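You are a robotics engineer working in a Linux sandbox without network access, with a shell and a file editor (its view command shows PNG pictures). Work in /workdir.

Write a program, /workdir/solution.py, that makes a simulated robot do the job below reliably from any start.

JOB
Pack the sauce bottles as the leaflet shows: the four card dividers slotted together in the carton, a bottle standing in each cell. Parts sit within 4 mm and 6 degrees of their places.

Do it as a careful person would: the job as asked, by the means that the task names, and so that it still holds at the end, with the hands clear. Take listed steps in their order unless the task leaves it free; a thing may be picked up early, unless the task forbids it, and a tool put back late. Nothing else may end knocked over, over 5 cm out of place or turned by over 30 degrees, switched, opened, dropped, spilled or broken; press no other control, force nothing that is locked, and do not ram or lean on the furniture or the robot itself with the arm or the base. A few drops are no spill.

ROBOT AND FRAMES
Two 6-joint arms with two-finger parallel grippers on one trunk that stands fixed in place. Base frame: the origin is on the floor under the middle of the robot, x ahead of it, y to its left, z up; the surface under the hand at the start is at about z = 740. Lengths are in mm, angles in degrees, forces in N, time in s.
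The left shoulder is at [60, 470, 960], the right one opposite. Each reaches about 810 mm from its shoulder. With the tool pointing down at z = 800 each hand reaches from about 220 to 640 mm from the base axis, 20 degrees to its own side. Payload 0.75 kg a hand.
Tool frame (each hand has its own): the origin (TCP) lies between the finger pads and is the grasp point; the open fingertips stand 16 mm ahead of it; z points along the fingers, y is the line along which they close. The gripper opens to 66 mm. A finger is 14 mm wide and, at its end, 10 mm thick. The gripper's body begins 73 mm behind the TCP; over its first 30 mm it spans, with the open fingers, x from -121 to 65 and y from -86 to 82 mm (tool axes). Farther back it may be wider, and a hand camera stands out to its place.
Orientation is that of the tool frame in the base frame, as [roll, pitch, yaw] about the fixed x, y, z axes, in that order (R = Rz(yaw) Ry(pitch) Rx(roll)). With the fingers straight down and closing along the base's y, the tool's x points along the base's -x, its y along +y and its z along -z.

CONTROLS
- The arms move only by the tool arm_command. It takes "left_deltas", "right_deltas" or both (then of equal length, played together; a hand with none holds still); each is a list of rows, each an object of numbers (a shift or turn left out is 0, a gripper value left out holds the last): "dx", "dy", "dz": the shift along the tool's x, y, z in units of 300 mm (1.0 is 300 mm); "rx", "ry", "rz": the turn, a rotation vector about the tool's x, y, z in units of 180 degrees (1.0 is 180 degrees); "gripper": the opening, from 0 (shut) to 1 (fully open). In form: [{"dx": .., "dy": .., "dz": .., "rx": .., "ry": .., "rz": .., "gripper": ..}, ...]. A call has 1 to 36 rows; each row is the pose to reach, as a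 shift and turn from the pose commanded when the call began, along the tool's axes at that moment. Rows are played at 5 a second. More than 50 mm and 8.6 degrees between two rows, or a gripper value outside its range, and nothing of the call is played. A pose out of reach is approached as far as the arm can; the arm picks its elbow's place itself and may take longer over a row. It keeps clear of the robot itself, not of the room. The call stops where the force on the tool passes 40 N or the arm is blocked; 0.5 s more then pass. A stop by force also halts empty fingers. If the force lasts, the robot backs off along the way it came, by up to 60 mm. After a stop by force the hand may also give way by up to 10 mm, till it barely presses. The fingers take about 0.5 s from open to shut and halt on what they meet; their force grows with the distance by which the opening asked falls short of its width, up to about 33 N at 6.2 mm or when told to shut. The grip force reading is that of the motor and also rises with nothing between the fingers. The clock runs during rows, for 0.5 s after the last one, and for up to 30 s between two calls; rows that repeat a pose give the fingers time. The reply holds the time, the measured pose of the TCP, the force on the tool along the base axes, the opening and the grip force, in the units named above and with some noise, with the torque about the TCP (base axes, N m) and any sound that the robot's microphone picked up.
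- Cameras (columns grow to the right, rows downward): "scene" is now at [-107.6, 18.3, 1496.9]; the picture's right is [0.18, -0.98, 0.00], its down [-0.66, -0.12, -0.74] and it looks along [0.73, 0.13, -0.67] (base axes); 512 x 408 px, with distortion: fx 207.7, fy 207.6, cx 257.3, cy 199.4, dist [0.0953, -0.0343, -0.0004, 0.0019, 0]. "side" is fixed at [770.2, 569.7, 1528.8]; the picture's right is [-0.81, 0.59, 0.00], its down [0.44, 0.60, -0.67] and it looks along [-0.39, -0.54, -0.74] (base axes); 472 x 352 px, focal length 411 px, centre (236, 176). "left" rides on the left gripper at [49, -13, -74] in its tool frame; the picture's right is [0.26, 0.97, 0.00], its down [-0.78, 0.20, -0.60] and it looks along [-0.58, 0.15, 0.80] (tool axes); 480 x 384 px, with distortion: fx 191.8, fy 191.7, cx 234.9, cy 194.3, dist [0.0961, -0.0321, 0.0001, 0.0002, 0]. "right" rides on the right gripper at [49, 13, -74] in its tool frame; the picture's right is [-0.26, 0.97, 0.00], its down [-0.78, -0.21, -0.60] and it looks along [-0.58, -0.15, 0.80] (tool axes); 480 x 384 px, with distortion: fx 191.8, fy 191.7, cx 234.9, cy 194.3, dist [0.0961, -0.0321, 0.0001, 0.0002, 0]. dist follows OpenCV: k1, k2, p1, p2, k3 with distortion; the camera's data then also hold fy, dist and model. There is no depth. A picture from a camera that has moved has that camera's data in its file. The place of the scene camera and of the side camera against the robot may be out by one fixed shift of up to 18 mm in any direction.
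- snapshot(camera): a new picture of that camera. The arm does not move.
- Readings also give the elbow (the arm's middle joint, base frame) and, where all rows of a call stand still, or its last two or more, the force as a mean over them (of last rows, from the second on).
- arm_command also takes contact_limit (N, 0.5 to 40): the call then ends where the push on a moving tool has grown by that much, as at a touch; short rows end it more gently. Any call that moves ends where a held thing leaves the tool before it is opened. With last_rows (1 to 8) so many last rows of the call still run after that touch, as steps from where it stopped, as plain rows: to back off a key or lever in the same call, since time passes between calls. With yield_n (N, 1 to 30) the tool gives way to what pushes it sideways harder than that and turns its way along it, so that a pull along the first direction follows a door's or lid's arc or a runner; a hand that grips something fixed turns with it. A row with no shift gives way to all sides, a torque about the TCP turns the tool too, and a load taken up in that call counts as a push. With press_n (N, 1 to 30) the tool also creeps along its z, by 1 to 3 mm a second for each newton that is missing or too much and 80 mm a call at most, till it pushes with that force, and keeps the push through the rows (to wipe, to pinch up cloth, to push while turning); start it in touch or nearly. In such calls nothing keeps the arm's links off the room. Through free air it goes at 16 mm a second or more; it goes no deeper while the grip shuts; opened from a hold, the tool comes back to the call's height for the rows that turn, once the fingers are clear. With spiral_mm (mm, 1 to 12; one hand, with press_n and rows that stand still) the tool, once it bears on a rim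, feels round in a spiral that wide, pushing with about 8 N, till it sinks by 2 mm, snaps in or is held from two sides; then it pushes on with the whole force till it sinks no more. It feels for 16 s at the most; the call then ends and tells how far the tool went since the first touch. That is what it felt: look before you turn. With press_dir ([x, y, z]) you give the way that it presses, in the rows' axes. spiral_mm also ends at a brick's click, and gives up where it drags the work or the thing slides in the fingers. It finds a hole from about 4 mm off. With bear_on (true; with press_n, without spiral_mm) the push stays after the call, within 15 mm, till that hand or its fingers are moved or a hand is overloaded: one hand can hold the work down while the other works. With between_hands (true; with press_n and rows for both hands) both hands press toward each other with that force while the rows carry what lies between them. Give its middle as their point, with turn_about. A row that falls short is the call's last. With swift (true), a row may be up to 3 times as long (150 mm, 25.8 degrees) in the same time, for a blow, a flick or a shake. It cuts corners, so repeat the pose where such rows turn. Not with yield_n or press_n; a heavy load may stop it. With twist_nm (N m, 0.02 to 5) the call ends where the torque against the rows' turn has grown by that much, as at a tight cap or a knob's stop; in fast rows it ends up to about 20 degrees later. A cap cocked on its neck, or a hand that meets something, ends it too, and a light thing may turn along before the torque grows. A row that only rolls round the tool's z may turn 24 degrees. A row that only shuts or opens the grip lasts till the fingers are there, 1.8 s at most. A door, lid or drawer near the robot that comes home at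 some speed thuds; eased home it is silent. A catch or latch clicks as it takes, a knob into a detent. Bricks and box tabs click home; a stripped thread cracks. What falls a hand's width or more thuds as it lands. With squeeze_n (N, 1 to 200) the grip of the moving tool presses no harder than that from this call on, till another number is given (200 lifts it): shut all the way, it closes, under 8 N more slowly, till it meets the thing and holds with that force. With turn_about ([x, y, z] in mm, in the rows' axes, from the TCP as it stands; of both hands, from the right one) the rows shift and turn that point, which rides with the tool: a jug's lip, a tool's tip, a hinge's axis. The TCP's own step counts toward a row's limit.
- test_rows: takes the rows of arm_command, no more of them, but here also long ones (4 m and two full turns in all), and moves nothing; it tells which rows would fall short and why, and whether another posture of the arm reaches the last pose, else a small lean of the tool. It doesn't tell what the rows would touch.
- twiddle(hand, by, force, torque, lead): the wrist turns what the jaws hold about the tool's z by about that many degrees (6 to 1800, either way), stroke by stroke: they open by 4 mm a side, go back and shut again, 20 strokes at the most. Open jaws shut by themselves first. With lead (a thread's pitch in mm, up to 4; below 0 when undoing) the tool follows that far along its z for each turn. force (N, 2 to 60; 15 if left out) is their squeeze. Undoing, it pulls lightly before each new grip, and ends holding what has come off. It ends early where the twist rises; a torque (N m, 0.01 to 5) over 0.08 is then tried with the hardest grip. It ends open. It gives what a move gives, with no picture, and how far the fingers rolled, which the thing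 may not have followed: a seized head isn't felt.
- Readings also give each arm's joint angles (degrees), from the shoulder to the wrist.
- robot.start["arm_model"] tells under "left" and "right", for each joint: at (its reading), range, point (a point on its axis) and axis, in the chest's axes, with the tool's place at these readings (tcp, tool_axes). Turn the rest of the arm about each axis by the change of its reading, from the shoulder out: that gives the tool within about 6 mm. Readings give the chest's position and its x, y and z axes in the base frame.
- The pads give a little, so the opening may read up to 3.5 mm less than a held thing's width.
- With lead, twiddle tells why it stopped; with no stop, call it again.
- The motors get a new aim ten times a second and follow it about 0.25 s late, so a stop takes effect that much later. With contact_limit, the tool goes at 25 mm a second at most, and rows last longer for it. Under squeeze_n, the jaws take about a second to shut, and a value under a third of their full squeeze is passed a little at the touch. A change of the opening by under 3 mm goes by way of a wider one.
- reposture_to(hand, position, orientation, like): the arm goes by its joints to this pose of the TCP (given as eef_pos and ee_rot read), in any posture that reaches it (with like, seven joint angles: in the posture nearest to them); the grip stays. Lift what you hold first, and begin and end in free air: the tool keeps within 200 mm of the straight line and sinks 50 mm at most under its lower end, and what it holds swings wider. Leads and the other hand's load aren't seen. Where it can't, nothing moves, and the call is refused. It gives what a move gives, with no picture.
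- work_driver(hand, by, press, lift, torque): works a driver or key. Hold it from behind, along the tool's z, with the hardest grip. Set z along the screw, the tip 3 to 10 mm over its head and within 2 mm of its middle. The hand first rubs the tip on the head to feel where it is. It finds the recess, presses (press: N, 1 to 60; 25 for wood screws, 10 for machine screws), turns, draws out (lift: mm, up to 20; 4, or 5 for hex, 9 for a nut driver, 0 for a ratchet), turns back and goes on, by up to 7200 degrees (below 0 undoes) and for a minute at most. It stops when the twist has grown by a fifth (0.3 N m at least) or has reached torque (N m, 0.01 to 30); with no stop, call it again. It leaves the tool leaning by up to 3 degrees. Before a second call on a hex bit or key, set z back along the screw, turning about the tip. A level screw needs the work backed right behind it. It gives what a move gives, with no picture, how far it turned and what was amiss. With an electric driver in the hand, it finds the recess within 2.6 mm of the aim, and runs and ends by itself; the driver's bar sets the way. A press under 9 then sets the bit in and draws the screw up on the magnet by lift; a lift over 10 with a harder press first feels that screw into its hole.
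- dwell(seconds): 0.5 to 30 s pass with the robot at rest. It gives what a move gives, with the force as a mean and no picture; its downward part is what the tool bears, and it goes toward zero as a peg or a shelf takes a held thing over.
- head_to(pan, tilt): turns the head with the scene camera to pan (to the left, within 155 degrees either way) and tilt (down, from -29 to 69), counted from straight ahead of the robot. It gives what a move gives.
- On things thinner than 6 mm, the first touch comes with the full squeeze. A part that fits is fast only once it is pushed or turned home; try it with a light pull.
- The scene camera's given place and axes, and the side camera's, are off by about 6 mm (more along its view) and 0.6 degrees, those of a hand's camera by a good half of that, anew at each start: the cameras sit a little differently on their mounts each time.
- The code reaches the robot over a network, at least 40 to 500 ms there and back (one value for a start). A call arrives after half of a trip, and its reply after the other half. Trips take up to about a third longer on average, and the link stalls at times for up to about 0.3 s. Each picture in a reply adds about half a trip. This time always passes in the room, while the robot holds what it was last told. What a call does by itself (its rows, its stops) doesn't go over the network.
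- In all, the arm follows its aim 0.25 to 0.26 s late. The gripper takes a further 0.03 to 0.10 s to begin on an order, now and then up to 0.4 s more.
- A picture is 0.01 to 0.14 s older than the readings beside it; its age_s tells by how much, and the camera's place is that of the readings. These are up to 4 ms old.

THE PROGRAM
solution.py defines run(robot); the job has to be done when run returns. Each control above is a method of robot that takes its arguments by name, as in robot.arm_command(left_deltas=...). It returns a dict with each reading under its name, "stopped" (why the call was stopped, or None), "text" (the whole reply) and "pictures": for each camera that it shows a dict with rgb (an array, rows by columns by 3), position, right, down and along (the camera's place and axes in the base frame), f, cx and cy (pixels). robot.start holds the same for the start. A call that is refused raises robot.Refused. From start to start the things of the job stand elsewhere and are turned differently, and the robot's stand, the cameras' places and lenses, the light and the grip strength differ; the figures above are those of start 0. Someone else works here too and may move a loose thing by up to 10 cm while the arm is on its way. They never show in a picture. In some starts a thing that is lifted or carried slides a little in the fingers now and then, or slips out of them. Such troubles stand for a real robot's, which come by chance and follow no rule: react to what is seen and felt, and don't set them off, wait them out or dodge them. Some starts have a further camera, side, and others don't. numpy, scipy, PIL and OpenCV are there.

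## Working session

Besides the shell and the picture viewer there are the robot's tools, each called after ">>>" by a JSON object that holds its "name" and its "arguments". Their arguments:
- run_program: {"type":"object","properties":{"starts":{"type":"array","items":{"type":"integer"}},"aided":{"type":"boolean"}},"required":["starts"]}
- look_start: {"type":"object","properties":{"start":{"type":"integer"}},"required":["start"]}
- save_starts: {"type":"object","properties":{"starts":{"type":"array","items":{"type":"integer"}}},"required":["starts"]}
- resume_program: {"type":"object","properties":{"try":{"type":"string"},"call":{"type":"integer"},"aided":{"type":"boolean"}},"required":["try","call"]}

Start 0 reads:
time_s: 0.0
left_eef_pos: [368.5, 196.0, 989.0]
left_ee_rot: [179.3, -0.9, 179.9]
left_force: [-0.3, 0.5, -1.0]
left_wrist_torque: [0.02, 0.01, -0.01]
left_finger_gap: 66.0
left_finger_force: 0.0
left_joint angles: [41.6, 12.1, 0.0, 87.9, 0.1, 81.2, 41.4]
left_elbow: [152.3, 390.5, 1242.2]
right_eef_pos: [271.9, -96.0, 1072.1]
right_ee_rot: [-178.9, -0.7, -179.6]
right_force: [0.9, 0.2, -0.1]
right_wrist_torque: [-0.01, 0.01, -0.02]
right_finger_gap: 66.0
right_finger_force: 0.0
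right_joint angles: [60.4, 15.4, 0.0, 67.3, 0.1, 98.7, 60.0]
right_elbow: [127.9, -352.6, 1230.8]
chest position: [-0.0, 0.1, 959.9]
chest axes: [[1.0, 0.0, 0.0], [0.0, 1.0, 0.0], [0.0, 0.0, 1.0]]
head pan, tilt: [10.4, 42.3]
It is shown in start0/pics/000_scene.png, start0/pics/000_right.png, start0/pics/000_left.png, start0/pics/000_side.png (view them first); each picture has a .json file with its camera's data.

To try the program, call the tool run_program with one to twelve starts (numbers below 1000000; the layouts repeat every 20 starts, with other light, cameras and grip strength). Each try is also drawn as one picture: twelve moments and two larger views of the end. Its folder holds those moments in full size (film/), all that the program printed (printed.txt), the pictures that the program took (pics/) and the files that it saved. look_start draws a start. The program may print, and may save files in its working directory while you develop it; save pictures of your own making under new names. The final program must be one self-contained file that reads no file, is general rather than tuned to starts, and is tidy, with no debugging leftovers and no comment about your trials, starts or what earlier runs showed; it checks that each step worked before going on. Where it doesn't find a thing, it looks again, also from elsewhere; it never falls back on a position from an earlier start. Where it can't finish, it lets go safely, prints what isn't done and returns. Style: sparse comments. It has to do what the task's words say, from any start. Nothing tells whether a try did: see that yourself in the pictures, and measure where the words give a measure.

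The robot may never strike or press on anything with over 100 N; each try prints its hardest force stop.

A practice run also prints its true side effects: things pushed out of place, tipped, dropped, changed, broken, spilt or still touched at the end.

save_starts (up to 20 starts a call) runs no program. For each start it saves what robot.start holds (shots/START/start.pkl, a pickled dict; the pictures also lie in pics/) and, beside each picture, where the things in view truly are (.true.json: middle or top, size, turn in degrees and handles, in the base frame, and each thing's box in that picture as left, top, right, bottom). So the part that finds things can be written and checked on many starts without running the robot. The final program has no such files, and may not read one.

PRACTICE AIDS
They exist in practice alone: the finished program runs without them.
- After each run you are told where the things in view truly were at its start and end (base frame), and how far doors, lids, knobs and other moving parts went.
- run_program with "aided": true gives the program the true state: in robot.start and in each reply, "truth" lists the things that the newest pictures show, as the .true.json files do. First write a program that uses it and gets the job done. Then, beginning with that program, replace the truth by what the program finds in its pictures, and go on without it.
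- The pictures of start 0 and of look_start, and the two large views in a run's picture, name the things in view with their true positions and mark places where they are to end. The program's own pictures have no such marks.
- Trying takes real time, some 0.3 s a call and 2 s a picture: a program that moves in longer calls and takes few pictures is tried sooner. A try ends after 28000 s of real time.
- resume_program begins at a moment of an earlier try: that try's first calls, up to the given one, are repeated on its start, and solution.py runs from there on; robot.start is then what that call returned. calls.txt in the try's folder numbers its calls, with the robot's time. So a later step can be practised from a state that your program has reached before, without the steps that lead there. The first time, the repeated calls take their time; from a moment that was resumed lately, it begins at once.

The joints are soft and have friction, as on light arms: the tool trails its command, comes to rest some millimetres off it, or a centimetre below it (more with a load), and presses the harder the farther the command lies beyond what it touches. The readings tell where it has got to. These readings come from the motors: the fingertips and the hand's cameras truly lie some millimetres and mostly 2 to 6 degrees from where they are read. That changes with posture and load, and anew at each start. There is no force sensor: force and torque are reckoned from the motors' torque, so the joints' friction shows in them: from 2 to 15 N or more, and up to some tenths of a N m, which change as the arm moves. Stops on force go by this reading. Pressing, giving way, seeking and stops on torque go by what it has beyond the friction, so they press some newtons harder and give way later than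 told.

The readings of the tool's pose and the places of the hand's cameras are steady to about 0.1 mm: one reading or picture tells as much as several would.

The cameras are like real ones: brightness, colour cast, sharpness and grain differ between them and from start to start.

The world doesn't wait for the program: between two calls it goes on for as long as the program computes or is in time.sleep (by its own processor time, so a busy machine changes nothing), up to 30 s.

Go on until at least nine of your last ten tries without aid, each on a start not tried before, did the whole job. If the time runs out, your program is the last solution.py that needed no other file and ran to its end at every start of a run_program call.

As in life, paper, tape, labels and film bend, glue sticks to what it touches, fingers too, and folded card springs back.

```bash
cd /workdir; ls -laR . | head -50; for f in start0/pics/*.json; do echo $f; cat $f; echo; done; nproc; free -g; python3 -c "import cv2, scipy, numpy; print(cv2.__version__, scipy.__version__, numpy.__version__)"; pip list 2>/dev/null
```

```text
.:
total 16
drwxr-xr-x  4 agent agent 4096 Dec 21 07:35 .
drwxr-xr-x 22 root  root  4096 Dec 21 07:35 ..
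drwxr-xr-x  2 agent agent 4096 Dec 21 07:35 pics
drwxr-xr-x  3 agent agent 4096 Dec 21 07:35 start0

./pics:
total 8
drwxr-xr-x 2 agent agent 4096 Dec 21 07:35 .
drwxr-xr-x 4 agent agent 4096 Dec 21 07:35 ..

./start0:
total 12
drwxr-xr-x 3 agent agent 4096 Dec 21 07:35 .
drwxr-xr-x 4 agent agent 4096 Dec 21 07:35 ..
drwxr-xr-x 2 agent agent 4096 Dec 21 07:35 pics

./start0/pics:
total 900
drwxr-xr-x 2 agent agent   4096 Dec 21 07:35 .
drwxr-xr-x 3 agent agent   4096 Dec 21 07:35 ..
-rw-r--r-- 1 agent agent    273 Jan  1  1970 000_left.json
-rw-r--r-- 1 agent agent 220509 Jan  1  1970 000_left.png
-rw-r--r-- 1 agent agent    275 Jan  1  1970 000_right.json
-rw-r--r-- 1 agent agent 210659 Jan  1  1970 000_right.png
-rw-r--r-- 1 agent agent    273 Jan  1  1970 000_scene.json
-rw-r--r-- 1 agent agent 239171 Jan  1  1970 000_scene.png
-rw-r--r-- 1 agent agent    195 Jan  1  1970 000_side.json
-rw-r--r-- 1 agent agent 218693 Jan  1  1970 000_side.png
start0/pics/000_left.json
{"position": [321.1, 182.8, 1063.5], "right": [-0.2532, 0.9673, 0.0166], "down": [0.7856, 0.1955, 0.587], "along": [0.5645, 0.1617, -0.8094], "f": 191.8, "cx": 234.9, "cy": 194.3, "fy": 191.7, "dist": [0.0961, -0.0321, 0.0001, 0.0002, 0], "model": "radial", "age_s": 0.042}
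start0/pics/000_right.json
{"position": [224.2, -81.6, 1146.5], "right": [0.2494, 0.9681, -0.0212], "down": [0.7843, -0.1892, 0.5909], "along": [0.5681, -0.164, -0.8065], "f": 191.8, "cx": 234.9, "cy": 194.3, "fy": 191.7, "dist": [0.0961, -0.0321, 0.0001, 0.0002, 0], "model": "radial", "age_s": 0.043}
start0/pics/000_scene.json
{"position": [-107.6, 18.3, 1496.9], "right": [0.1812, -0.9834, 0.0], "down": [-0.6619, -0.122, -0.7396], "along": [0.7273, 0.134, -0.6731], "f": 207.7, "cx": 257.3, "cy": 199.4, "fy": 207.6, "dist": [0.0953, -0.0343, -0.0004, 0.0019, 0], "model": "radial", "age_s": 0.026}
start0/pics/000_side.json
{"position": [770.2, 569.7, 1528.8], "right": [-0.8105, 0.5857, 0.0], "down": [0.4357, 0.6029, -0.6684], "along": [-0.3915, -0.5417, -0.7438], "f": 411.4, "cx": 236.0, "cy": 176.0, "age_s": 0.03}
2
               total        used        free      shared  buff/cache   available
Mem:               3           0           3           0           0           3
Swap:              0           0           0
4.12.0 1.16.1 2.3.5
```

View /workdir/start0/pics/000_scene.png

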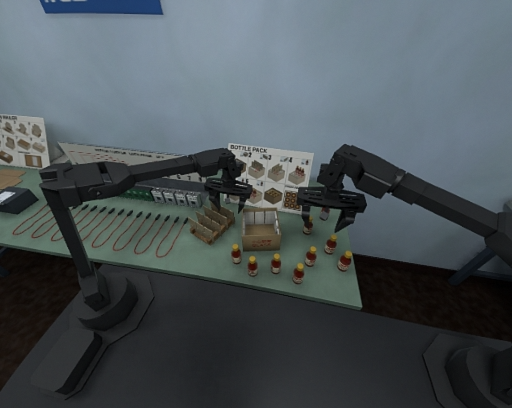

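View /workdir/start0/pics/000_right.png

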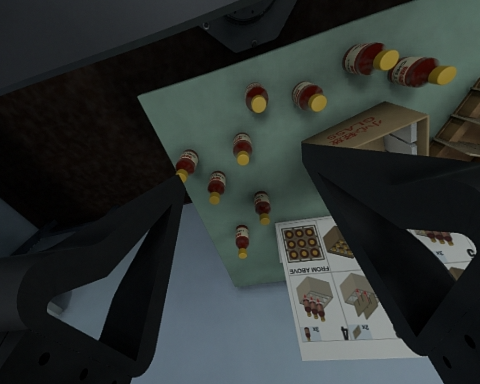

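View /workdir/start0/pics/000_left.png

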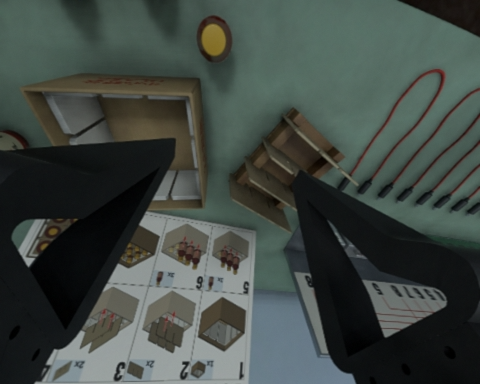

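View /workdir/start0/pics/000_side.png

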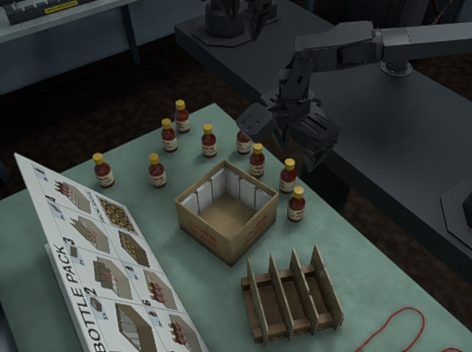

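>>> {"name": "look_start", "arguments": {"start": 0}}

```text
time_s: 0.0
left_eef_pos: [368.5, 196.0, 989.0]
left_ee_rot: [179.3, -0.9, 179.9]
left_force: [-0.3, 0.5, -1.0]
left_wrist_torque: [0.02, 0.01, -0.01]
left_finger_gap: 66.0
left_finger_force: 0.0
left_joint angles: [41.6, 12.1, 0.0, 87.9, 0.1, 81.2, 41.4]
left_elbow: [152.3, 390.5, 1242.2]
right_eef_pos: [271.9, -96.0, 1072.1]
right_ee_rot: [-178.9, -0.7, -179.6]
right_force: [0.9, 0.2, -0.1]
right_wrist_torque: [-0.01, 0.01, -0.02]
right_finger_gap: 66.0
right_finger_force: 0.0
right_joint angles: [60.4, 15.4, 0.0, 67.3, 0.1, 98.7, 60.0]
right_elbow: [127.9, -352.6, 1230.8]
chest position: [-0.0, 0.1, 959.9]
chest axes: [[1.0, 0.0, 0.0], [0.0, 1.0, 0.0], [0.0, 0.0, 1.0]]
head pan, tilt: [10.4, 42.3]
pictures: runs/001_start0/pics/000_scene.png, runs/001_start0/pics/000_right.png, runs/001_start0/pics/000_left.png, runs/001_start0/pics/000_side.png
```

>>> {"name": "save_starts", "arguments": {"starts": [0,1,2,3,4,5,6,7,8,9,10,11,12,13,14,15,16,17,18,19]}}

```text
shots/0: start.pkl, 
shots/1: start.pkl, 
shots/2: start.pkl, pics/000_scene.true.json, pics/000_right.true.json, pics/000_left.true.json, pics/000_side.true.json
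shots/3: start.pkl, pics/000_scene.true.json, pics/000_right.true.json, pics/000_left.true.json, pics/000_side.true.json
shots/4: start.pkl, 
shots/5: start.pkl, 
shots/6: start.pkl, pics/000_scene.true.json, pics/000_right.true.json, pics/000_left.true.json, pics/000_side.true.json
shots/7: start.pkl, pics/000_scene.true.json, pics/000_right.true.json, pics/000_left.true.json, pics/000_side.true.json
shots/8: start.pkl, pics/000_scene.true.json, pics/000_right.true.json, pics/000_left.true.json, pics/000_side.true.json
shots/9: start.pkl, pics/000_scene.true.json, pics/000_right.true.json, pics/000_left.true.json, pics/000_side.true.json
shots/10: start.pkl, 
shots/11: start.pkl, pics/000_scene.true.json, pics/000_right.true.json, pics/000_left.true.json, pics/000_side.true.json
shots/12: start.pkl, pics/000_scene.true.json, pics/000_right.true.json, pics/000_left.true.json, pics/000_side.true.json
shots/13: start.pkl, pics/000_scene.true.json, pics/000_right.true.json, pics/000_left.true.json, pics/000_side.true.json
shots/14: start.pkl, pics/000_scene.true.json, pics/000_right.true.json, pics/000_left.true.json, pics/000_side.true.json
shots/15: start.pkl, 
shots/16: start.pkl, pics/000_scene.true.json, pics/000_right.true.json, pics/000_left.true.json, pics/000_side.true.json
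shots/17: start.pkl, 
shots/18: start.pkl, pics/000_scene.true.json, pics/000_right.true.json, pics/000_left.true.json, pics/000_side.true.json
shots/19: start.pkl, pics/000_scene.true.json, pics/000_right.true.json, pics/000_left.true.json, pics/000_side.true.json
```

```bash
cd /workdir; ls -R shots | head -60; ls -R runs; cat shots/2/pics/000_scene.true.json; echo; python3 -c "
import pickle
d=pickle.load(open('shots/2/start.pkl','rb'))
for k,v in d.items():
    if k=='pictures':
        for c,p in v.items(): print(c,{a:(b if a!='rgb' else b.shape) for a,b in p.items()})
    else: print(k,repr(v))
"
```

```text
shots:
0
1
10
11
12
13
14
15
16
17
18
19
2
3
4
5
6
7
8
9

shots/0:
pics
start.pkl

shots/0/pics:
000_left.json
000_left.png
000_right.json
000_right.png
000_scene.json
000_scene.png
000_side.json
000_side.png

shots/1:
pics
start.pkl

shots/1/pics:
000_left.json
000_left.png
000_right.json
000_right.png
000_scene.json
000_scene.png
000_side.json
000_side.png

shots/10:
pics
start.pkl

shots/10/pics:
000_left.json
000_left.png
000_right.json
000_right.png
000_scene.json
runs:
001_start0

runs/001_start0:
pics

runs/001_start0/pics:
000_left.json
000_left.png
000_right.json
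000_right.png
000_scene.json
000_scene.png
000_side.json
000_side.png
{"time_s": 0.0, "things": [{"name": "bottle carton", "centre": [524.0, 9.0, 792.0], "size": [157.0, 157.0, 104.0], "yaw": 88.0, "tilt": 0, "foot_top_z": [740.0, 844.0], "box": [214, 200, 257, 247]}, {"name": "card divider", "centre": [428.0, 239.0, 786.0], "size": [146.0, 3.0, 80.0], "yaw": -104.0, "tilt": 0, "foot_top_z": [746.0, 826.0], "box": [151, 238, 196, 257]}, {"name": "card divider", "centre": [472.0, 228.0, 786.0], "size": [146.0, 3.0, 80.0], "yaw": -104.0, "tilt": 0, "foot_top_z": [746.0, 826.0], "box": [158, 229, 200, 247]}, {"name": "card divider", "centre": [516.0, 217.0, 786.0], "size": [146.0, 3.0, 80.0], "yaw": -104.0, "tilt": 180, "foot_top_z": [746.0, 826.0], "box": [163, 220, 204, 238]}, {"name": "card divider", "centre": [560.0, 206.0, 786.0], "size": [146.0, 3.0, 80.0], "yaw": -104.0, "tilt": 180, "foot_top_z": [746.0, 826.0], "box": [169, 212, 207, 229]}, {"name": "sauce bottle", "centre": [479.0, -213.0, 788.0], "size": [38.0, 38.0, 96.0], "yaw": -158.0, "tilt": 0, "foot_top_z": [740.0, 836.0], "box": [286, 218, 297, 239]}, {"name": "sauce bottle", "centre": [460.0, -297.0, 788.0], "size": [38.0, 38.0, 96.0], "yaw": 97.0, "tilt": 0, "foot_top_z": [740.0, 836.0], "box": [307, 220, 318, 241]}, {"name": "sauce bottle", "centre": [378.0, -285.0, 788.0], "size": [38.0, 38.0, 96.0], "yaw": 15.0, "tilt": 0, "foot_top_z": [740.0, 836.0], "box": [309, 237, 322, 259]}, {"name": "sauce bottle", "centre": [364.0, -194.0, 788.0], "size": [38.0, 38.0, 96.0], "yaw": 161.0, "tilt": 0, "foot_top_z": [740.0, 836.0], "box": [287, 242, 299, 264]}, {"name": "sauce bottle", "centre": [708.0, -320.0, 788.0], "size": [38.0, 38.0, 96.0], "yaw": 174.0, "tilt": 0, "foot_top_z": [740.0, 836.0], "box": [298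, 180, 308, 199]}, {"name": "sauce bottle", "centre": [478.0, -135.0, 788.0], "size": [38.0, 38.0, 96.0], "yaw": 114.0, "tilt": 0, "foot_top_z": [740.0, 836.0], "box": [267, 219, 277, 240]}, {"name": "sauce bottle", "centre": [315.0, -296.0, 788.0], "size": [38.0, 38.0, 96.0], "yaw": 170.0, "tilt": 0, "foot_top_z": [740.0, 836.0], "box": [317, 252, 331, 275]}, {"name": "sauce bottle", "centre": [396.0, -104.0, 788.0], "size": [38.0, 38.0, 96.0], "yaw": -169.0, "tilt": 0, "foot_top_z": [740.0, 836.0], "box": [262, 236, 272, 258]}, {"name": "sauce bottle", "centre": [569.0, -308.0, 788.0], "size": [38.0, 38.0, 96.0], "yaw": -15.0, "tilt": 0, "foot_top_z": [740.0, 836.0], "box": [303, 201, 314, 221]}, {"name": "divider holder", "centre": [494.0, 222.0, 755.0], "size": [124.0, 170.0, 30.0], "yaw": -104.0, "tilt": 0, "foot_top_z": [740.0, 770.0], "box": [157, 225, 204, 261]}]}
stopped None
text 'time_s: 0.0\nleft_eef_pos: [283.9, 58.2, 1070.0]\nleft_ee_rot: [178.8, -0.6, 179.8]\nleft_force: [-0.4, 0.2, -0.6]\nleft_wrist_torque: [-0.01, 0.02, -0.02]\nleft_finger_gap: 65.8\nleft_finger_force: 0.1\nleft_joint angles: [61.5, 24.9, 0.0, 53.1, 0.0, 103.4, 61.2]\nleft_elbow: [147.1, 312.3, 1209.0]\nright_eef_pos: [426.8, -275.9, 1022.4]\nright_ee_rot: [-179.4, -1.1, -179.8]\nright_force: [0.2, 0.6, 0.3]\nright_wrist_torque: [-0.01, 0.04, -0.01]\nright_finger_gap: 66.0\nright_finger_force: 0.0\nright_joint angles: [27.9, 11.9, 0.0, 81.8, 0.0, 87.6, 27.6]\nright_elbow: [168.3, -416.7, 1238.5]\nchest position: [0.1, 0.2, 960.0]\nchest axes: [[1.0, 0.0, 0.0], [0.0, 1.0, 0.0], [0.0, 0.0, 1.0]]\nhead pan, tilt: [-4.8, 42.3]'
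time_s 0.0
left_eef_pos [283.9, 58.2, 1070.0]
left_ee_rot [178.8, -0.6, 179.8]
left_force [-0.4, 0.2, -0.6]
left_wrist_torque [-0.01, 0.02, -0.02]
left_finger_gap 65.8
left_finger_force 0.1
left_joint angles [61.5, 24.9, 0.0, 53.1, 0.0, 103.4, 61.2]
left_elbow [147.1, 312.3, 1209.0]
right_eef_pos [426.8, -275.9, 1022.4]
right_ee_rot [-179.4, -1.1, -179.8]
right_force [0.2, 0.6, 0.3]
right_wrist_torque [-0.01, 0.04, -0.01]
right_finger_gap 66.0
right_finger_force 0.0
right_joint angles [27.9, 11.9, 0.0, 81.8, 0.0, 87.6, 27.6]
right_elbow [168.3, -416.7, 1238.5]
chest position [0.1, 0.2, 960.0]
chest axes [[1.0, 0.0, 0.0], [0.0, 1.0, 0.0], [0.0, 0.0, 1.0]]
head pan, tilt [-4.8, 42.3]
scene {'position': array([-106.3,   -8.4, 1496.9]), 'right': array([-0.0829, -0.9966,  0.    ]), 'down': array([-0.6703,  0.0558, -0.74  ]), 'along': array([ 0.7374, -0.0613, -0.6726]), 'f': 224.8, 'cx': 257.3, 'cy': 199.4, 'fy': 224.7, 'dist': array([ 0.0953, -0.0343, -0.0004,  0.0019,  0.    ]), 'model': 'radial', 'age_s': 0.131, 'rgb': (408, 512, 3)}
right {'position': array([ 379.8, -262.2, 1097. ]), 'right': array([ 0.2515,  0.9677, -0.0149]), 'down': array([ 0.7872, -0.1956,  0.5849]), 'along': array([ 0.563 , -0.1588, -0.811 ]), 'f': 191.8, 'cx': 234.9, 'cy': 194.3, 'fy': 191.7, 'dist': array([ 0.0961, -0.0321,  0.0001,  0.0002,  0.    ]), 'model': 'radial', 'age_s': 0.109, 'rgb': (384, 480, 3)}
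left {'position': array([ 236.2,   44. , 1144.1]), 'right': array([-0.2529,  0.9672,  0.0225]), 'down': array([0.7825, 0.1908, 0.5927]), 'along': array([ 0.5689,  0.1676, -0.8051]), 'f': 191.8, 'cx': 234.9, 'cy': 194.3, 'fy': 191.7, 'dist': array([ 0.0961, -0.0321,  0.0001,  0.0002,  0.    ]), 'model': 'radial', 'age_s': 0.116, 'rgb': (384, 480, 3)}
side {'position': array([ 304.1,  605.5, 1528.7]), 'right': array([-0.9356, -0.3531,  0.    ]), 'down': array([-0.2508,  0.6646, -0.7038]), 'along': array([ 0.2485, -0.6585, -0.7104]), 'f': 384.9, 'cx': 236.0, 'cy': 176.0, 'age_s': 0.128, 'rgb': (352, 472, 3)}
arm_model {'left': {'at': [61.48, 24.87, 0.0, 53.1, 0.02, 103.41, 61.23], 'range': [[-175.0, 175.0], [-104.0, 70.0], [0.0, 0.0], [2.0, 178.0], [-175.0, 175.0], [-105.0, 126.0], [-175.0, 175.0]], 'point': [[60.0, 470.0, -48.0], [60.0, 470.0, 0.0], [60.0, 470.0, 0.0], [146.0, 311.7, 247.1], [239.4, 139.8, 288.9], [286.1, 53.9, 309.7], [284.9, 56.1, 205.0]], 'axis': [[0.0, 0.0, -1.0], [0.8786, 0.4775, 0.0], [0.0, 0.0, 0.0], [0.8786, 0.4775, 0.0], [-0.467, 0.8593, -0.2086], [0.8786, 0.4775, -0.0004], [0.0117, -0.0208, 0.9997]], 'slides': [False, False, False, False, False, False, False], 'tcp': [283.9, 58.1, 110.0], 'tool_axes': [[-0.9999, 0.0035, 0.011], [0.0037, 0.9998, 0.0207], [-0.0109, 0.0208, -0.9997]]}, 'right': {'at': [27.9, 11.88, 0.0, 81.8, -0.04, 87.58, 27.61], 'range': [[-175.0, 175.0], [-104.0, 70.0], [0.0, 0.0], [2.0, 178.0], [-175.0, 175.0], [-105.0, 126.0], [-175.0, 175.0]], 'point': [[60.0, -470.0, -48.1], [60.0, -470.0, 0.0], [60.0, -470.0, 0.0], [166.1, -413.8, 281.3], [342.5, -320.4, 268.5], [430.6, -273.7, 262.0], [428.6, -274.9, 157.3]], 'axis': [[0.0, 0.0, 1.0], [-0.468, 0.8837, 0.0], [0.0, 0.0, 0.0], [-0.468, 0.8837, 0.0], [0.8819, 0.467, -0.0642], [-0.468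, 0.8837, -0.0006], [-0.0192, -0.0109, -0.9998]], 'slides': [False, False, False, False, False, False, False], 'tcp': [426.9, -275.9, 62.3], 'tool_axes': [[-0.9998, -0.0043, 0.0184], [-0.0044, 0.9999, -0.0108], [-0.0184, -0.0109, -0.9998]]}}
```

View /workdir/runs/001_start0/pics/000_side.png

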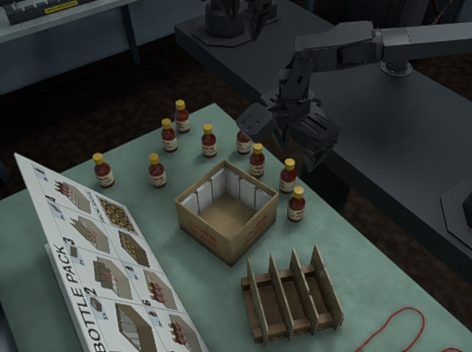

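```bash
cd /workdir; cat > /tmp/a.py <<'E'
import pickle,json,glob,os
for s in range(20):
    d=pickle.load(open(f'shots/{s}/start.pkl','rb'))
    print('==',s,list(d['pictures']),d['left_eef_pos'],d['right_eef_pos'],d['head pan, tilt'], d['pictures']['scene']['f'], d['pictures']['left']['f'])
    seen={}
    for f in glob.glob(f'shots/{s}/pics/*.true.json'):
        for t in json.load(open(f))['things']:
            seen[(t['name'],tuple(t['centre']))]=t
    for k in sorted(seen):
        t=seen[k]
        if t['name']=='sauce bottle': continue
        print('  ',t['name'],t['centre'],t['size'],t['yaw'],t['tilt'],{a:b for a,b in t.items() if a not in('name','centre','size','yaw','tilt','box')})
    print('   bottles',[tuple(int(x) for x in k[1][:2]) for k in sorted(seen) if k[0]=='sauce bottle'], {tuple(seen[k]['size']) for k in seen if k[0]=='sauce bottle'})
E
python3 /tmp/a.py
python3 - <<'E'
import cv2,numpy as np
ims=[]
for s in range(20):
    im=cv2.imread(f'/workdir/shots/{s}/pics/000_scene.png')[110:340,110:410]
    im=cv2.resize(im,None,fx=1.3,fy=1.3,interpolation=cv2.INTER_CUBIC)
    cv2.putText(im,str(s),(5,20),0,0.7,(0,255,255),2)
    ims.append(im)
g=np.vstack([np.hstack(ims[i*4:i*4+4]) for i in range(5)])
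cv2.imwrite('/workdir/pics/all_scene.png',g)
E
```

```text
== 0 ['scene', 'right', 'left', 'side'] [368.5, 196.0, 989.0] [271.9, -96.0, 1072.1] [10.4, 42.3] 207.7 191.8
   bottles [] set()
== 1 ['scene', 'right', 'left', 'side'] [262.1, 125.3, 1073.6] [324.6, -138.6, 988.4] [8.4, 53.5] 217.8 191.8
   bottles [] set()
== 2 ['scene', 'right', 'left', 'side'] [283.9, 58.2, 1070.0] [426.8, -275.9, 1022.4] [-4.8, 42.3] 224.8 191.8
   bottle carton [524.0, 9.0, 792.0] [157.0, 157.0, 104.0] 88.0 0 {'foot_top_z': [740.0, 844.0]}
   card divider [428.0, 239.0, 786.0] [146.0, 3.0, 80.0] -104.0 0 {'foot_top_z': [746.0, 826.0]}
   card divider [472.0, 228.0, 786.0] [146.0, 3.0, 80.0] -104.0 0 {'foot_top_z': [746.0, 826.0]}
   card divider [516.0, 217.0, 786.0] [146.0, 3.0, 80.0] -104.0 180 {'foot_top_z': [746.0, 826.0]}
   card divider [560.0, 206.0, 786.0] [146.0, 3.0, 80.0] -104.0 180 {'foot_top_z': [746.0, 826.0]}
   divider holder [494.0, 222.0, 755.0] [124.0, 170.0, 30.0] -104.0 0 {'foot_top_z': [740.0, 770.0]}
   bottles [(315, -296), (364, -194), (378, -285), (396, -104), (460, -297), (478, -135), (479, -213), (569, -308), (708, -320)] {(38.0, 38.0, 96.0)}
== 3 ['scene', 'right', 'left', 'side'] [330.6, 124.7, 987.8] [315.8, -158.8, 1061.3] [12.7, 50.3] 207.8 191.8
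   bottle carton [443.0, 36.0, 792.0] [157.0, 157.0, 104.0] 97.0 0 {'foot_top_z': [740.0, 844.0]}
   card divider [438.0, 271.0, 786.0] [146.0, 3.0, 80.0] -102.0 0 {'foot_top_z': [746.0, 826.0]}
   card divider [482.0, 261.0, 786.0] [146.0, 3.0, 80.0] -102.0 0 {'foot_top_z': [746.0, 826.0]}
   card divider [526.0, 252.0, 786.0] [146.0, 3.0, 80.0] -102.0 180 {'foot_top_z': [746.0, 826.0]}
   card divider [570.0, 242.0, 786.0] [146.0, 3.0, 80.0] -102.0 180 {'foot_top_z': [746.0, 826.0]}
   divider holder [504.0, 256.0, 755.0] [124.0, 170.0, 30.0] -102.0 0 {'foot_top_z': [740.0, 770.0]}Traceback (most recent call last):
  File "/tmp/a.py", line 12, in <module>
    print('  ',t['name'],t['centre'],t['size'],t['yaw'],t['tilt'],{a:b for a,b in t.items() if a not in('name','centre','size','yaw','tilt','box')})
                                     ~^^^^^^^^
KeyError: 'size'
```

View /workdir/pics/all_scene.png

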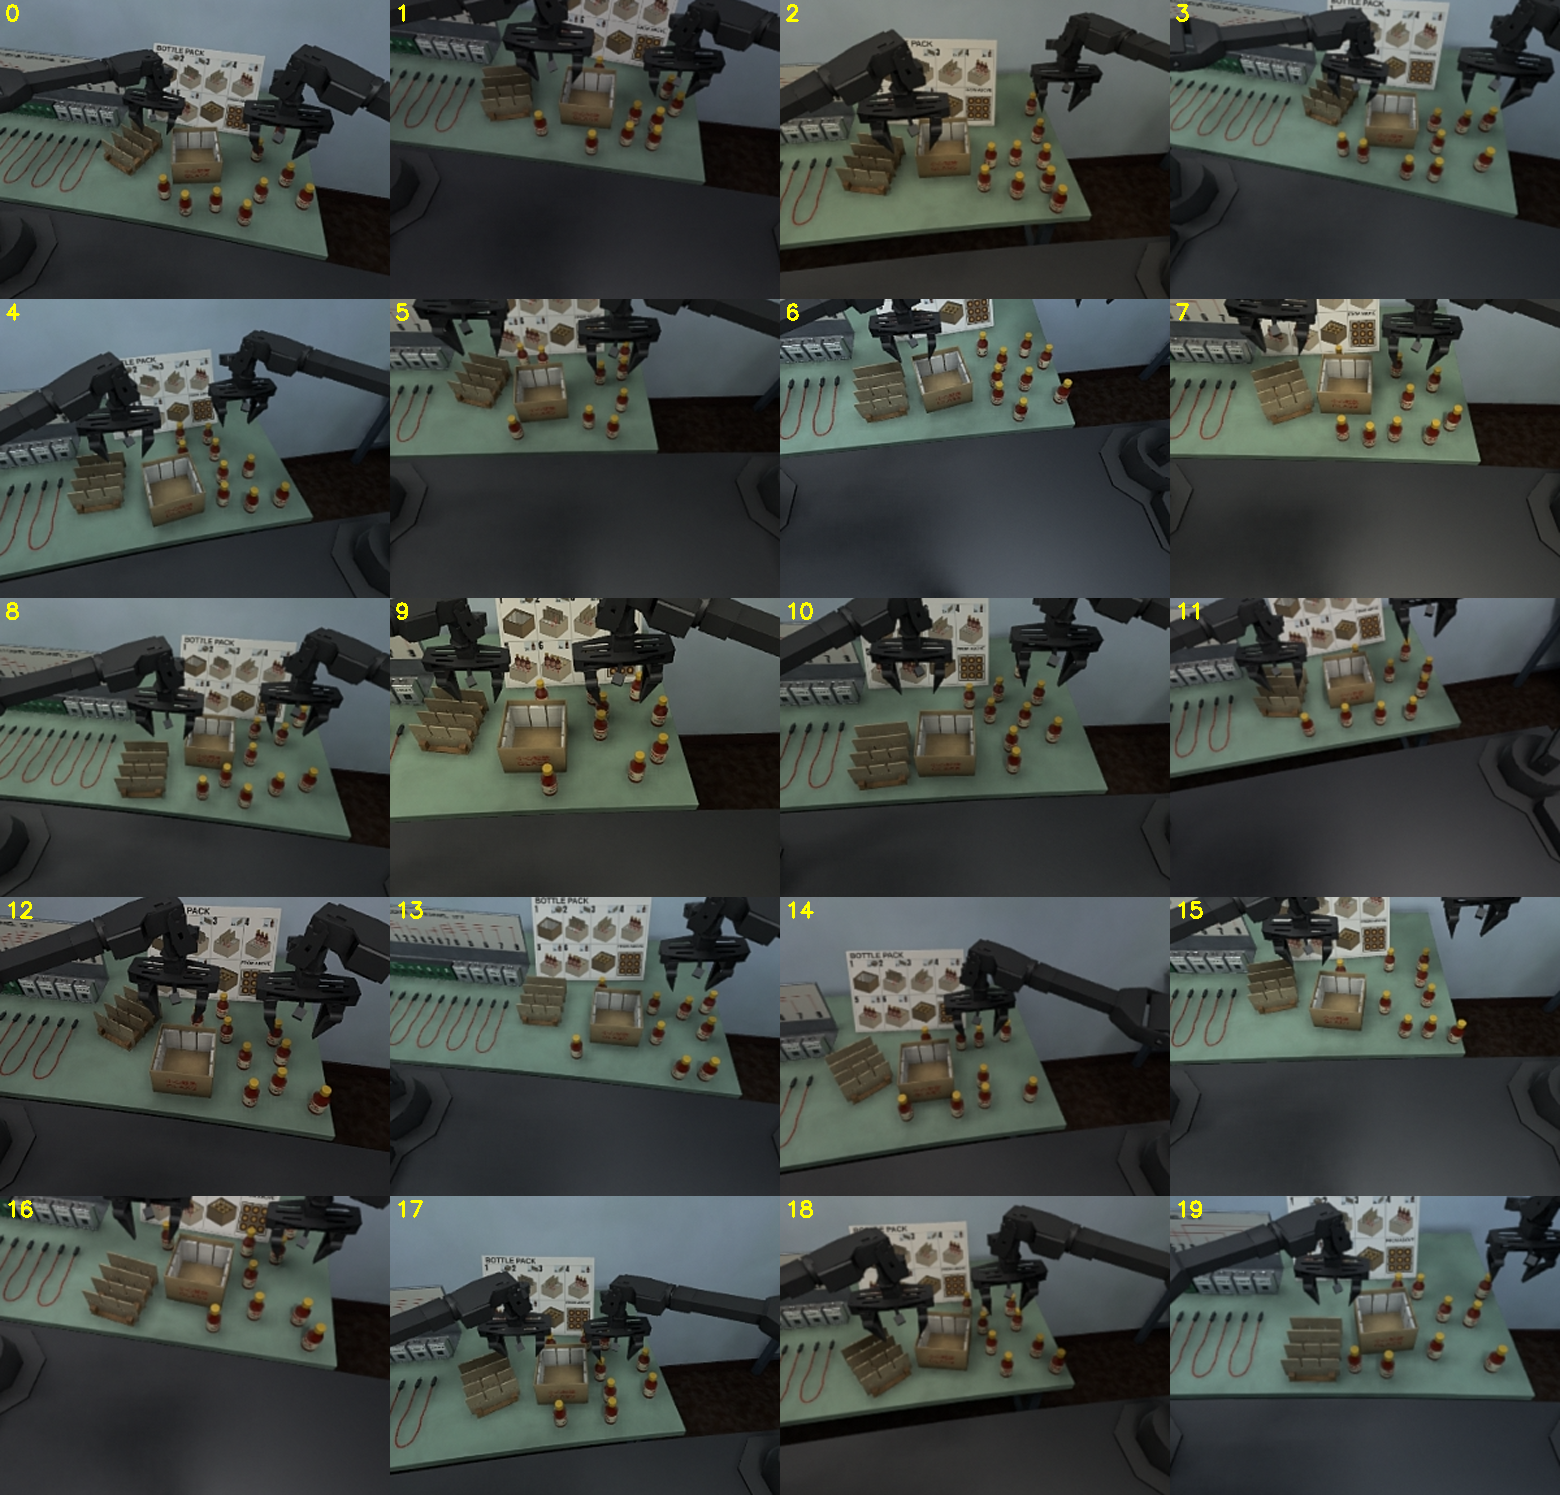

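```bash
cd /workdir; sed -i "s/t\['size'\],t\['yaw'\],t\['tilt'\]/t.get('size'),t.get('yaw'),t.get('tilt')/" /tmp/a.py; python3 /tmp/a.py
```

```text
== 0 ['scene', 'right', 'left', 'side'] [368.5, 196.0, 989.0] [271.9, -96.0, 1072.1] [10.4, 42.3] 207.7 191.8
   bottles [] set()
== 1 ['scene', 'right', 'left', 'side'] [262.1, 125.3, 1073.6] [324.6, -138.6, 988.4] [8.4, 53.5] 217.8 191.8
   bottles [] set()
== 2 ['scene', 'right', 'left', 'side'] [283.9, 58.2, 1070.0] [426.8, -275.9, 1022.4] [-4.8, 42.3] 224.8 191.8
   bottle carton [524.0, 9.0, 792.0] [157.0, 157.0, 104.0] 88.0 0 {'foot_top_z': [740.0, 844.0]}
   card divider [428.0, 239.0, 786.0] [146.0, 3.0, 80.0] -104.0 0 {'foot_top_z': [746.0, 826.0]}
   card divider [472.0, 228.0, 786.0] [146.0, 3.0, 80.0] -104.0 0 {'foot_top_z': [746.0, 826.0]}
   card divider [516.0, 217.0, 786.0] [146.0, 3.0, 80.0] -104.0 180 {'foot_top_z': [746.0, 826.0]}
   card divider [560.0, 206.0, 786.0] [146.0, 3.0, 80.0] -104.0 180 {'foot_top_z': [746.0, 826.0]}
   divider holder [494.0, 222.0, 755.0] [124.0, 170.0, 30.0] -104.0 0 {'foot_top_z': [740.0, 770.0]}
   bottles [(315, -296), (364, -194), (378, -285), (396, -104), (460, -297), (478, -135), (479, -213), (569, -308), (708, -320)] {(38.0, 38.0, 96.0)}
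== 3 ['scene', 'right', 'left', 'side'] [330.6, 124.7, 987.8] [315.8, -158.8, 1061.3] [12.7, 50.3] 207.8 191.8
   bottle carton [443.0, 36.0, 792.0] [157.0, 157.0, 104.0] 97.0 0 {'foot_top_z': [740.0, 844.0]}
   card divider [438.0, 271.0, 786.0] [146.0, 3.0, 80.0] -102.0 0 {'foot_top_z': [746.0, 826.0]}
   card divider [482.0, 261.0, 786.0] [146.0, 3.0, 80.0] -102.0 0 {'foot_top_z': [746.0, 826.0]}
   card divider [526.0, 252.0, 786.0] [146.0, 3.0, 80.0] -102.0 180 {'foot_top_z': [746.0, 826.0]}
   card divider [570.0, 242.0, 786.0] [146.0, 3.0, 80.0] -102.0 180 {'foot_top_z': [746.0, 826.0]}
   divider holder [504.0, 256.0, 755.0] [124.0, 170.0, 30.0] -102.0 0 {'foot_top_z': [740.0, 770.0]}
   lock lead [368.0, 444.0, 743.0] None None None {'corners': [[290.0, 457.0, 742.0], [290.0, 426.0, 742.0], [463.0, 421.0, 746.0], [463.0, 468.0, 746.0]], 'top_z': 747.0}
   bottles [(282, -36), (292, -114), (307, 98), (317, 164), (356, -248), (389, -117), (473, -104), (486, -194), (513, -269)] {(38.0, 38.0, 96.0)}
== 4 ['scene', 'right', 'left', 'side'] [283.1, 60.0, 1063.4] [362.1, -208.4, 1053.9] [-9.8, 40.9] 200.7 191.8
   bottles [] set()
== 5 ['scene', 'right', 'left', 'side'] [292.5, 200.2, 1096.4] [279.2, -73.5, 1055.2] [-0.5, 55.6] 203.3 191.8
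   bottles [] set()
== 6 ['scene', 'right', 'left', 'side'] [346.4, 68.5, 982.3] [380.2, -353.4, 1077.1] [-5.9, 60.4] 202.2 191.8
   bottle carton [417.0, 15.0, 792.0] [157.0, 157.0, 104.0] -79.0 0 {'foot_top_z': [740.0, 844.0]}
   card divider [336.0, 201.0, 786.0] [146.0, 3.0, 80.0] -82.0 0 {'foot_top_z': [746.0, 826.0]}
   card divider [380.0, 206.0, 786.0] [146.0, 3.0, 80.0] -82.0 0 {'foot_top_z': [746.0, 826.0]}
   card divider [425.0, 212.0, 786.0] [146.0, 3.0, 80.0] -82.0 180 {'foot_top_z': [746.0, 826.0]}
   card divider [469.0, 218.0, 786.0] [146.0, 3.0, 80.0] -82.0 180 {'foot_top_z': [746.0, 826.0]}
   divider holder [402.0, 209.0, 755.0] [124.0, 170.0, 30.0] -82.0 0 {'foot_top_z': [740.0, 770.0]}
   lock lead [368.0, 394.0, 743.0] None None None {'corners': [[290.0, 407.0, 742.0], [290.0, 376.0, 742.0], [463.0, 371.0, 746.0], [463.0, 418.0, 746.0]], 'top_z': 747.0}
   bottles [(280, -215), (330, -359), (346, -155), (391, -256), (414, -162), (477, -340), (484, -191), (538, -286), (561, -134)] {(38.0, 38.0, 96.0)}
== 7 ['scene', 'right', 'left', 'side'] [315.5, 160.4, 1068.2] [334.8, -110.9, 1017.4] [1.6, 55.0] 217.7 191.8
   bottle carton [461.0, 49.0, 792.0] [157.0, 157.0, 104.0] -90.0 0 {'foot_top_z': [740.0, 844.0]}
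   card divider [377.0, 216.0, 786.0] [146.0, 3.0, 80.0] -65.0 0 {'foot_top_z': [746.0, 826.0]}
   card divider [418.0, 235.0, 786.0] [146.0, 3.0, 80.0] -65.0 0 {'foot_top_z': [746.0, 826.0]}
   card divider [459.0, 254.0, 786.0] [146.0, 3.0, 80.0] -65.0 180 {'foot_top_z': [746.0, 826.0]}
   card divider [500.0, 272.0, 786.0] [146.0, 3.0, 80.0] -65.0 180 {'foot_top_z': [746.0, 826.0]}
   divider holder [438.0, 244.0, 755.0] [124.0, 170.0, 30.0] -65.0 0 {'foot_top_z': [740.0, 770.0]}
   lock lead [368.0, 444.0, 743.0] None None None {'corners': [[290.0, 457.0, 742.0], [290.0, 426.0, 742.0], [463.0, 421.0, 746.0], [463.0, 468.0, 746.0]], 'top_z': 747.0}
   bottles [(284, -24), (298, -200), (303, 53), (304, -98), (346, -265), (420, -141), (492, -229), (552, -114), (578, 79)] {(38.0, 38.0, 96.0)}
== 8 ['scene', 'right', 'left', 'side'] [269.5, 106.2, 1059.3] [318.8, -152.8, 1048.7] [6.8, 44.6] 200.8 191.8
   bottle carton [477.0, 13.0, 792.0] [157.0, 157.0, 104.0] 89.0 0 {'foot_top_z': [740.0, 844.0]}
   card divider [287.0, 209.0, 786.0] [146.0, 3.0, 80.0] -84.0 0 {'foot_top_z': [746.0, 826.0]}
   card divider [331.0, 214.0, 786.0] [146.0, 3.0, 80.0] -84.0 0 {'foot_top_z': [746.0, 826.0]}
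   card divider [376.0, 219.0, 786.0] [146.0, 3.0, 80.0] -84.0 180 {'foot_top_z': [746.0, 826.0]}
   card divider [421.0, 224.0, 786.0] [146.0, 3.0, 80.0] -84.0 180 {'foot_top_z': [746.0, 826.0]}
   divider holder [354.0, 216.0, 755.0] [124.0, 170.0, 30.0] -84.0 0 {'foot_top_z': [740.0, 770.0]}
   lock lead [368.0, 394.0, 743.0] None None None {'corners': [[290.0, 407.0, 742.0], [290.0, 376.0, 742.0], [463.0, 371.0, 746.0], [463.0, 418.0, 746.0]], 'top_z': 747.0}
   bottles [(290, -103), (299, 23), (340, -197), (349, -45), (367, -290), (440, -124), (542, -235), (559, -144), (639, -312)] {(38.0, 38.0, 96.0)}
== 9 ['scene', 'right', 'left', 'side'] [370.6, 192.9, 984.1] [278.0, -76.9, 1064.8] [-1.5, 49.0] 258.3 191.8
   barrel plug [484.0, 471.0, 746.0] [13.0, 13.0, 46.0] -90.0 90 {'foot_top_z': [740.0, 753.0]}
   bottle carton [412.0, 97.0, 792.0] [157.0, 157.0, 104.0] -92.0 0 {'foot_top_z': [740.0, 844.0]}
   card divider [422.0, 336.0, 786.0] [146.0, 3.0, 80.0] -99.0 0 {'foot_top_z': [746.0, 826.0]}
   card divider [467.0, 329.0, 786.0] [146.0, 3.0, 80.0] -99.0 0 {'foot_top_z': [746.0, 826.0]}
   card divider [511.0, 322.0, 786.0] [146.0, 3.0, 80.0] -99.0 180 {'foot_top_z': [746.0, 826.0]}
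   card divider [556.0, 315.0, 786.0] [146.0, 3.0, 80.0] -99.0 180 {'foot_top_z': [746.0, 826.0]}
   divider holder [489.0, 325.0, 755.0] [124.0, 170.0, 30.0] -99.0 0 {'foot_top_z': [740.0, 770.0]}
   bottles [(286, 61), (313, -149), (364, -212), (445, -72), (487, -237), (511, -81), (567, 90), (576, -61), (587, -191)] {(38.0, 38.0, 96.0)}
== 10 ['scene', 'right', 'left', 'side'] [342.3, 86.2, 1040.6] [312.9, -165.5, 1089.0] [-2.6, 49.4] 227.0 191.8
   bottles [] set()
== 11 ['scene', 'right', 'left', 'side'] [342.4, 84.5, 982.4] [336.7, -248.2, 1084.3] [-11.2, 54.5] 200.4 191.8
   bottle carton [504.0, -94.0, 792.0] [157.0, 157.0, 104.0] -90.0 0 {'foot_top_z': [740.0, 844.0]}
   card divider [442.0, 149.0, 786.0] [146.0, 3.0, 80.0] -103.0 0 {'foot_top_z': [746.0, 826.0]}
   card divider [485.0, 139.0, 786.0] [146.0, 3.0, 80.0] -103.0 0 {'foot_top_z': [746.0, 826.0]}
   card divider [529.0, 129.0, 786.0] [146.0, 3.0, 80.0] -103.0 180 {'foot_top_z': [746.0, 826.0]}
   card divider [573.0, 119.0, 786.0] [146.0, 3.0, 80.0] -103.0 180 {'foot_top_z': [746.0, 826.0]}
   divider holder [507.0, 134.0, 755.0] [124.0, 170.0, 30.0] -103.0 0 {'foot_top_z': [740.0, 770.0]}
   lock lead [418.0, 344.0, 743.0] None None None {'corners': [[340.0, 357.0, 742.0], [340.0, 326.0, 742.0], [513.0, 321.0, 746.0], [513.0, 368.0, 746.0]], 'top_z': 747.0}
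   bottles [(342, -275), (343, -173), (344, 62), (356, -63), (427, -341), (504, -383), (522, -249), (619, -337), (627, -141)] {(38.0, 38.0, 96.0)}
== 12 ['scene', 'right', 'left', 'side'] [274.5, 91.3, 1074.1] [266.7, -111.1, 1069.1] [8.3, 46.6] 239.6 191.8
   bottle carton [364.0, 95.0, 792.0] [157.0, 157.0, 104.0] -89.0 0 {'foot_top_z': [740.0, 844.0]}
   card divider [446.0, 322.0, 786.0] [146.0, 3.0, 80.0] -113.0 0 {'foot_top_z': [746.0, 826.0]}
   card divider [487.0, 304.0, 786.0] [146.0, 3.0, 80.0] -113.0 0 {'foot_top_z': [746.0, 826.0]}
   card divider [529.0, 286.0, 786.0] [146.0, 3.0, 80.0] -113.0 180 {'foot_top_z': [746.0, 826.0]}
   card divider [570.0, 269.0, 786.0] [146.0, 3.0, 80.0] -113.0 180 {'foot_top_z': [746.0, 826.0]}
   divider holder [508.0, 295.0, 755.0] [124.0, 170.0, 30.0] -113.0 0 {'foot_top_z': [740.0, 770.0]}
   bottles [(294, -83), (301, -248), (338, -151), (404, -65), (430, -168), (490, -9), (499, -150), (522, 84), (589, 10)] {(38.0, 38.0, 96.0)}
== 13 ['scene', 'right', 'left', 'side'] [345.2, 691.5, 982.6] [314.6, -161.1, 1071.0] [6.9, 50.3] 205.7 191.8
   barrel plug [484.0, 610.0, 746.0] [13.0, 13.0, 46.0] -90.0 90 {'foot_top_z': [740.0, 753.0]}
   bottle carton [435.0, -25.0, 792.0] [157.0, 157.0, 104.0] -90.0 0 {'foot_top_z': [740.0, 844.0]}
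   card divider [425.0, 229.0, 786.0] [146.0, 3.0, 80.0] -89.0 0 {'foot_top_z': [746.0, 826.0]}
   card divider [470.0, 230.0, 786.0] [146.0, 3.0, 80.0] -89.0 0 {'foot_top_z': [746.0, 826.0]}
   card divider [515.0, 231.0, 786.0] [146.0, 3.0, 80.0] -89.0 180 {'foot_top_z': [746.0, 826.0]}
   card divider [560.0, 232.0, 786.0] [146.0, 3.0, 80.0] -89.0 180 {'foot_top_z': [746.0, 826.0]}
   lock lead [368.0, 586.0, 743.0] None None None {'corners': [[290.0, 599.0, 742.0], [290.0, 568.0, 742.0], [463.0, 563.0, 746.0], [463.0, 610.0, 746.0]], 'top_z': 747.0}
   bottles [(275, -217), (279, -290), (309, 89), (387, -159), (422, -310), (500, -255), (511, -154), (533, -334), (563, 30)] {(38.0, 38.0, 96.0)}
== 14 ['scene', 'right', 'left', 'side'] [319.9, 723.3, 1052.7] [339.0, -97.7, 1043.9] [-7.8, 42.2] 207.1 191.8
   barrel plug [484.0, 660.0, 746.0] [13.0, 13.0, 46.0] -90.0 90 {'foot_top_z': [740.0, 753.0]}
   bottle carton [437.0, 49.0, 792.0] [157.0, 157.0, 104.0] -90.0 0 {'foot_top_z': [740.0, 844.0]}
   card divider [426.0, 227.0, 786.0] [146.0, 3.0, 80.0] -59.0 0 {'foot_top_z': [746.0, 826.0]}
   card divider [464.0, 250.0, 786.0] [146.0, 3.0, 80.0] -59.0 0 {'foot_top_z': [746.0, 826.0]}
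   card divider [503.0, 273.0, 786.0] [146.0, 3.0, 80.0] -59.0 180 {'foot_top_z': [746.0, 826.0]}
   card divider [541.0, 296.0, 786.0] [146.0, 3.0, 80.0] -59.0 180 {'foot_top_z': [746.0, 826.0]}
   lock lead [368.0, 636.0, 743.0] None None None {'corners': [[290.0, 649.0, 742.0], [290.0, 618.0, 742.0], [463.0, 613.0, 746.0], [463.0, 660.0, 746.0]], 'top_z': 747.0}
   bottles [(310, -33), (321, 113), (326, -116), (329, -255), (391, -122), (557, -71), (561, -137), (578, -239), (579, 52)] {(38.0, 38.0, 96.0)}
== 15 ['scene', 'right', 'left', 'side'] [335.4, 110.4, 1044.7] [387.5, -270.6, 1074.7] [-1.1, 55.4] 204.7 191.8
   bottles [] set()
== 16 ['scene', 'right', 'left', 'side'] [315.3, 160.5, 1032.5] [332.0, -118.8, 1004.7] [9.5, 57.9] 241.9 191.8
   bottle carton [433.0, 84.0, 792.0] [157.0, 157.0, 104.0] -94.0 0 {'foot_top_z': [740.0, 844.0]}
   card divider [286.0, 293.0, 786.0] [146.0, 3.0, 80.0] -100.0 0 {'foot_top_z': [746.0, 826.0]}
   card divider [330.0, 286.0, 786.0] [146.0, 3.0, 80.0] -100.0 0 {'foot_top_z': [746.0, 826.0]}
   card divider [374.0, 278.0, 786.0] [146.0, 3.0, 80.0] -100.0 180 {'foot_top_z': [746.0, 826.0]}
   card divider [419.0, 271.0, 786.0] [146.0, 3.0, 80.0] -100.0 180 {'foot_top_z': [746.0, 826.0]}
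   divider holder [352.0, 282.0, 755.0] [124.0, 170.0, 30.0] -100.0 0 {'foot_top_z': [740.0, 770.0]}
   lock lead [368.0, 494.0, 743.0] None None None {'corners': [[290.0, 507.0, 742.0], [290.0, 476.0, 742.0], [463.0, 471.0, 746.0], [463.0, 518.0, 746.0]], 'top_z': 747.0}
   bottles [(281, -218), (293, 26), (347, -77), (348, -191), (449, -55), (551, -128), (555, 201), (566, -41), (662, -167)] {(38.0, 38.0, 96.0)}
== 17 ['scene', 'right', 'left', 'side'] [338.4, 102.5, 1014.7] [327.1, -131.4, 983.2] [-6.9, 41.1] 205.6 191.8
   bottles [] set()
== 18 ['scene', 'right', 'left', 'side'] [278.6, 77.7, 1053.1] [318.3, -153.1, 1061.6] [-7.6, 44.1] 208.9 191.8
   bottle carton [463.0, -8.0, 792.0] [157.0, 157.0, 104.0] -13.0 0 {'foot_top_z': [740.0, 844.0]}
   card divider [364.0, 167.0, 786.0] [146.0, 3.0, 80.0] -57.0 0 {'foot_top_z': [746.0, 826.0]}
   card divider [402.0, 191.0, 786.0] [146.0, 3.0, 80.0] -57.0 0 {'foot_top_z': [746.0, 826.0]}
   card divider [440.0, 215.0, 786.0] [146.0, 3.0, 80.0] -57.0 180 {'foot_top_z': [746.0, 826.0]}
   card divider [477.0, 240.0, 786.0] [146.0, 3.0, 80.0] -57.0 180 {'foot_top_z': [746.0, 826.0]}
   divider holder [421.0, 203.0, 755.0] [124.0, 170.0, 30.0] -57.0 0 {'foot_top_z': [740.0, 770.0]}
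   bottles [(338, -341), (347, -187), (404, -301), (435, -157), (526, -266), (526, -143), (603, -262), (621, -173), (633, -101)] {(38.0, 38.0, 96.0)}
== 19 ['scene', 'right', 'left', 'side'] [345.9, 70.4, 982.4] [384.7, -315.2, 1019.6] [0.1, 49.7] 232.1 191.8
   bottle carton [436.0, -56.0, 792.0] [157.0, 157.0, 104.0] -83.0 0 {'foot_top_z': [740.0, 844.0]}
   card divider [283.0, 138.0, 786.0] [146.0, 3.0, 80.0] -90.0 0 {'foot_top_z': [746.0, 826.0]}
   card divider [328.0, 138.0, 786.0] [146.0, 3.0, 80.0] -90.0 0 {'foot_top_z': [746.0, 826.0]}
   card divider [373.0, 137.0, 786.0] [146.0, 3.0, 80.0] -90.0 180 {'foot_top_z': [746.0, 826.0]}
   card divider [418.0, 137.0, 786.0] [146.0, 3.0, 80.0] -90.0 180 {'foot_top_z': [746.0, 826.0]}
   divider holder [351.0, 137.0, 755.0] [124.0, 170.0, 30.0] -90.0 0 {'foot_top_z': [740.0, 770.0]}
   lock lead [368.0, 344.0, 743.0] None None None {'corners': [[290.0, 357.0, 742.0], [290.0, 326.0, 742.0], [463.0, 321.0, 746.0], [463.0, 368.0, 746.0]], 'top_z': 747.0}
   bottles [(293, -60), (307, 26), (314, -346), (351, -197), (466, -323), (484, -243), (579, -176), (581, -386), (583, -108)] {(38.0, 38.0, 96.0)}
```

```bash
cd /workdir; python3 - <<'E'
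import cv2,numpy as np
ims=[]
for s in [2,3,6,7,8,9,11,12,13,14,16,18]:
    im=cv2.imread(f'/workdir/shots/{s}/pics/000_side.png')
    cv2.putText(im,str(s),(5,20),0,0.7,(0,255,255),2)
    ims.append(im)
g=np.vstack([np.hstack(ims[i*4:i*4+4]) for i in range(3)])
cv2.imwrite('/workdir/pics/all_side.png',g)
ims=[]
for s in [2,3,6,7,8,9,11,12,13,14,16,18]:
    im=cv2.imread(f'/workdir/shots/{s}/pics/000_left.png')
    cv2.putText(im,str(s),(5,20),0,0.7,(0,255,255),2)
    ims.append(im)
g=np.vstack([np.hstack(ims[i*4:i*4+4]) for i in range(3)])
cv2.imwrite('/workdir/pics/all_left.png',g)
E
```

```text
(no output)
```

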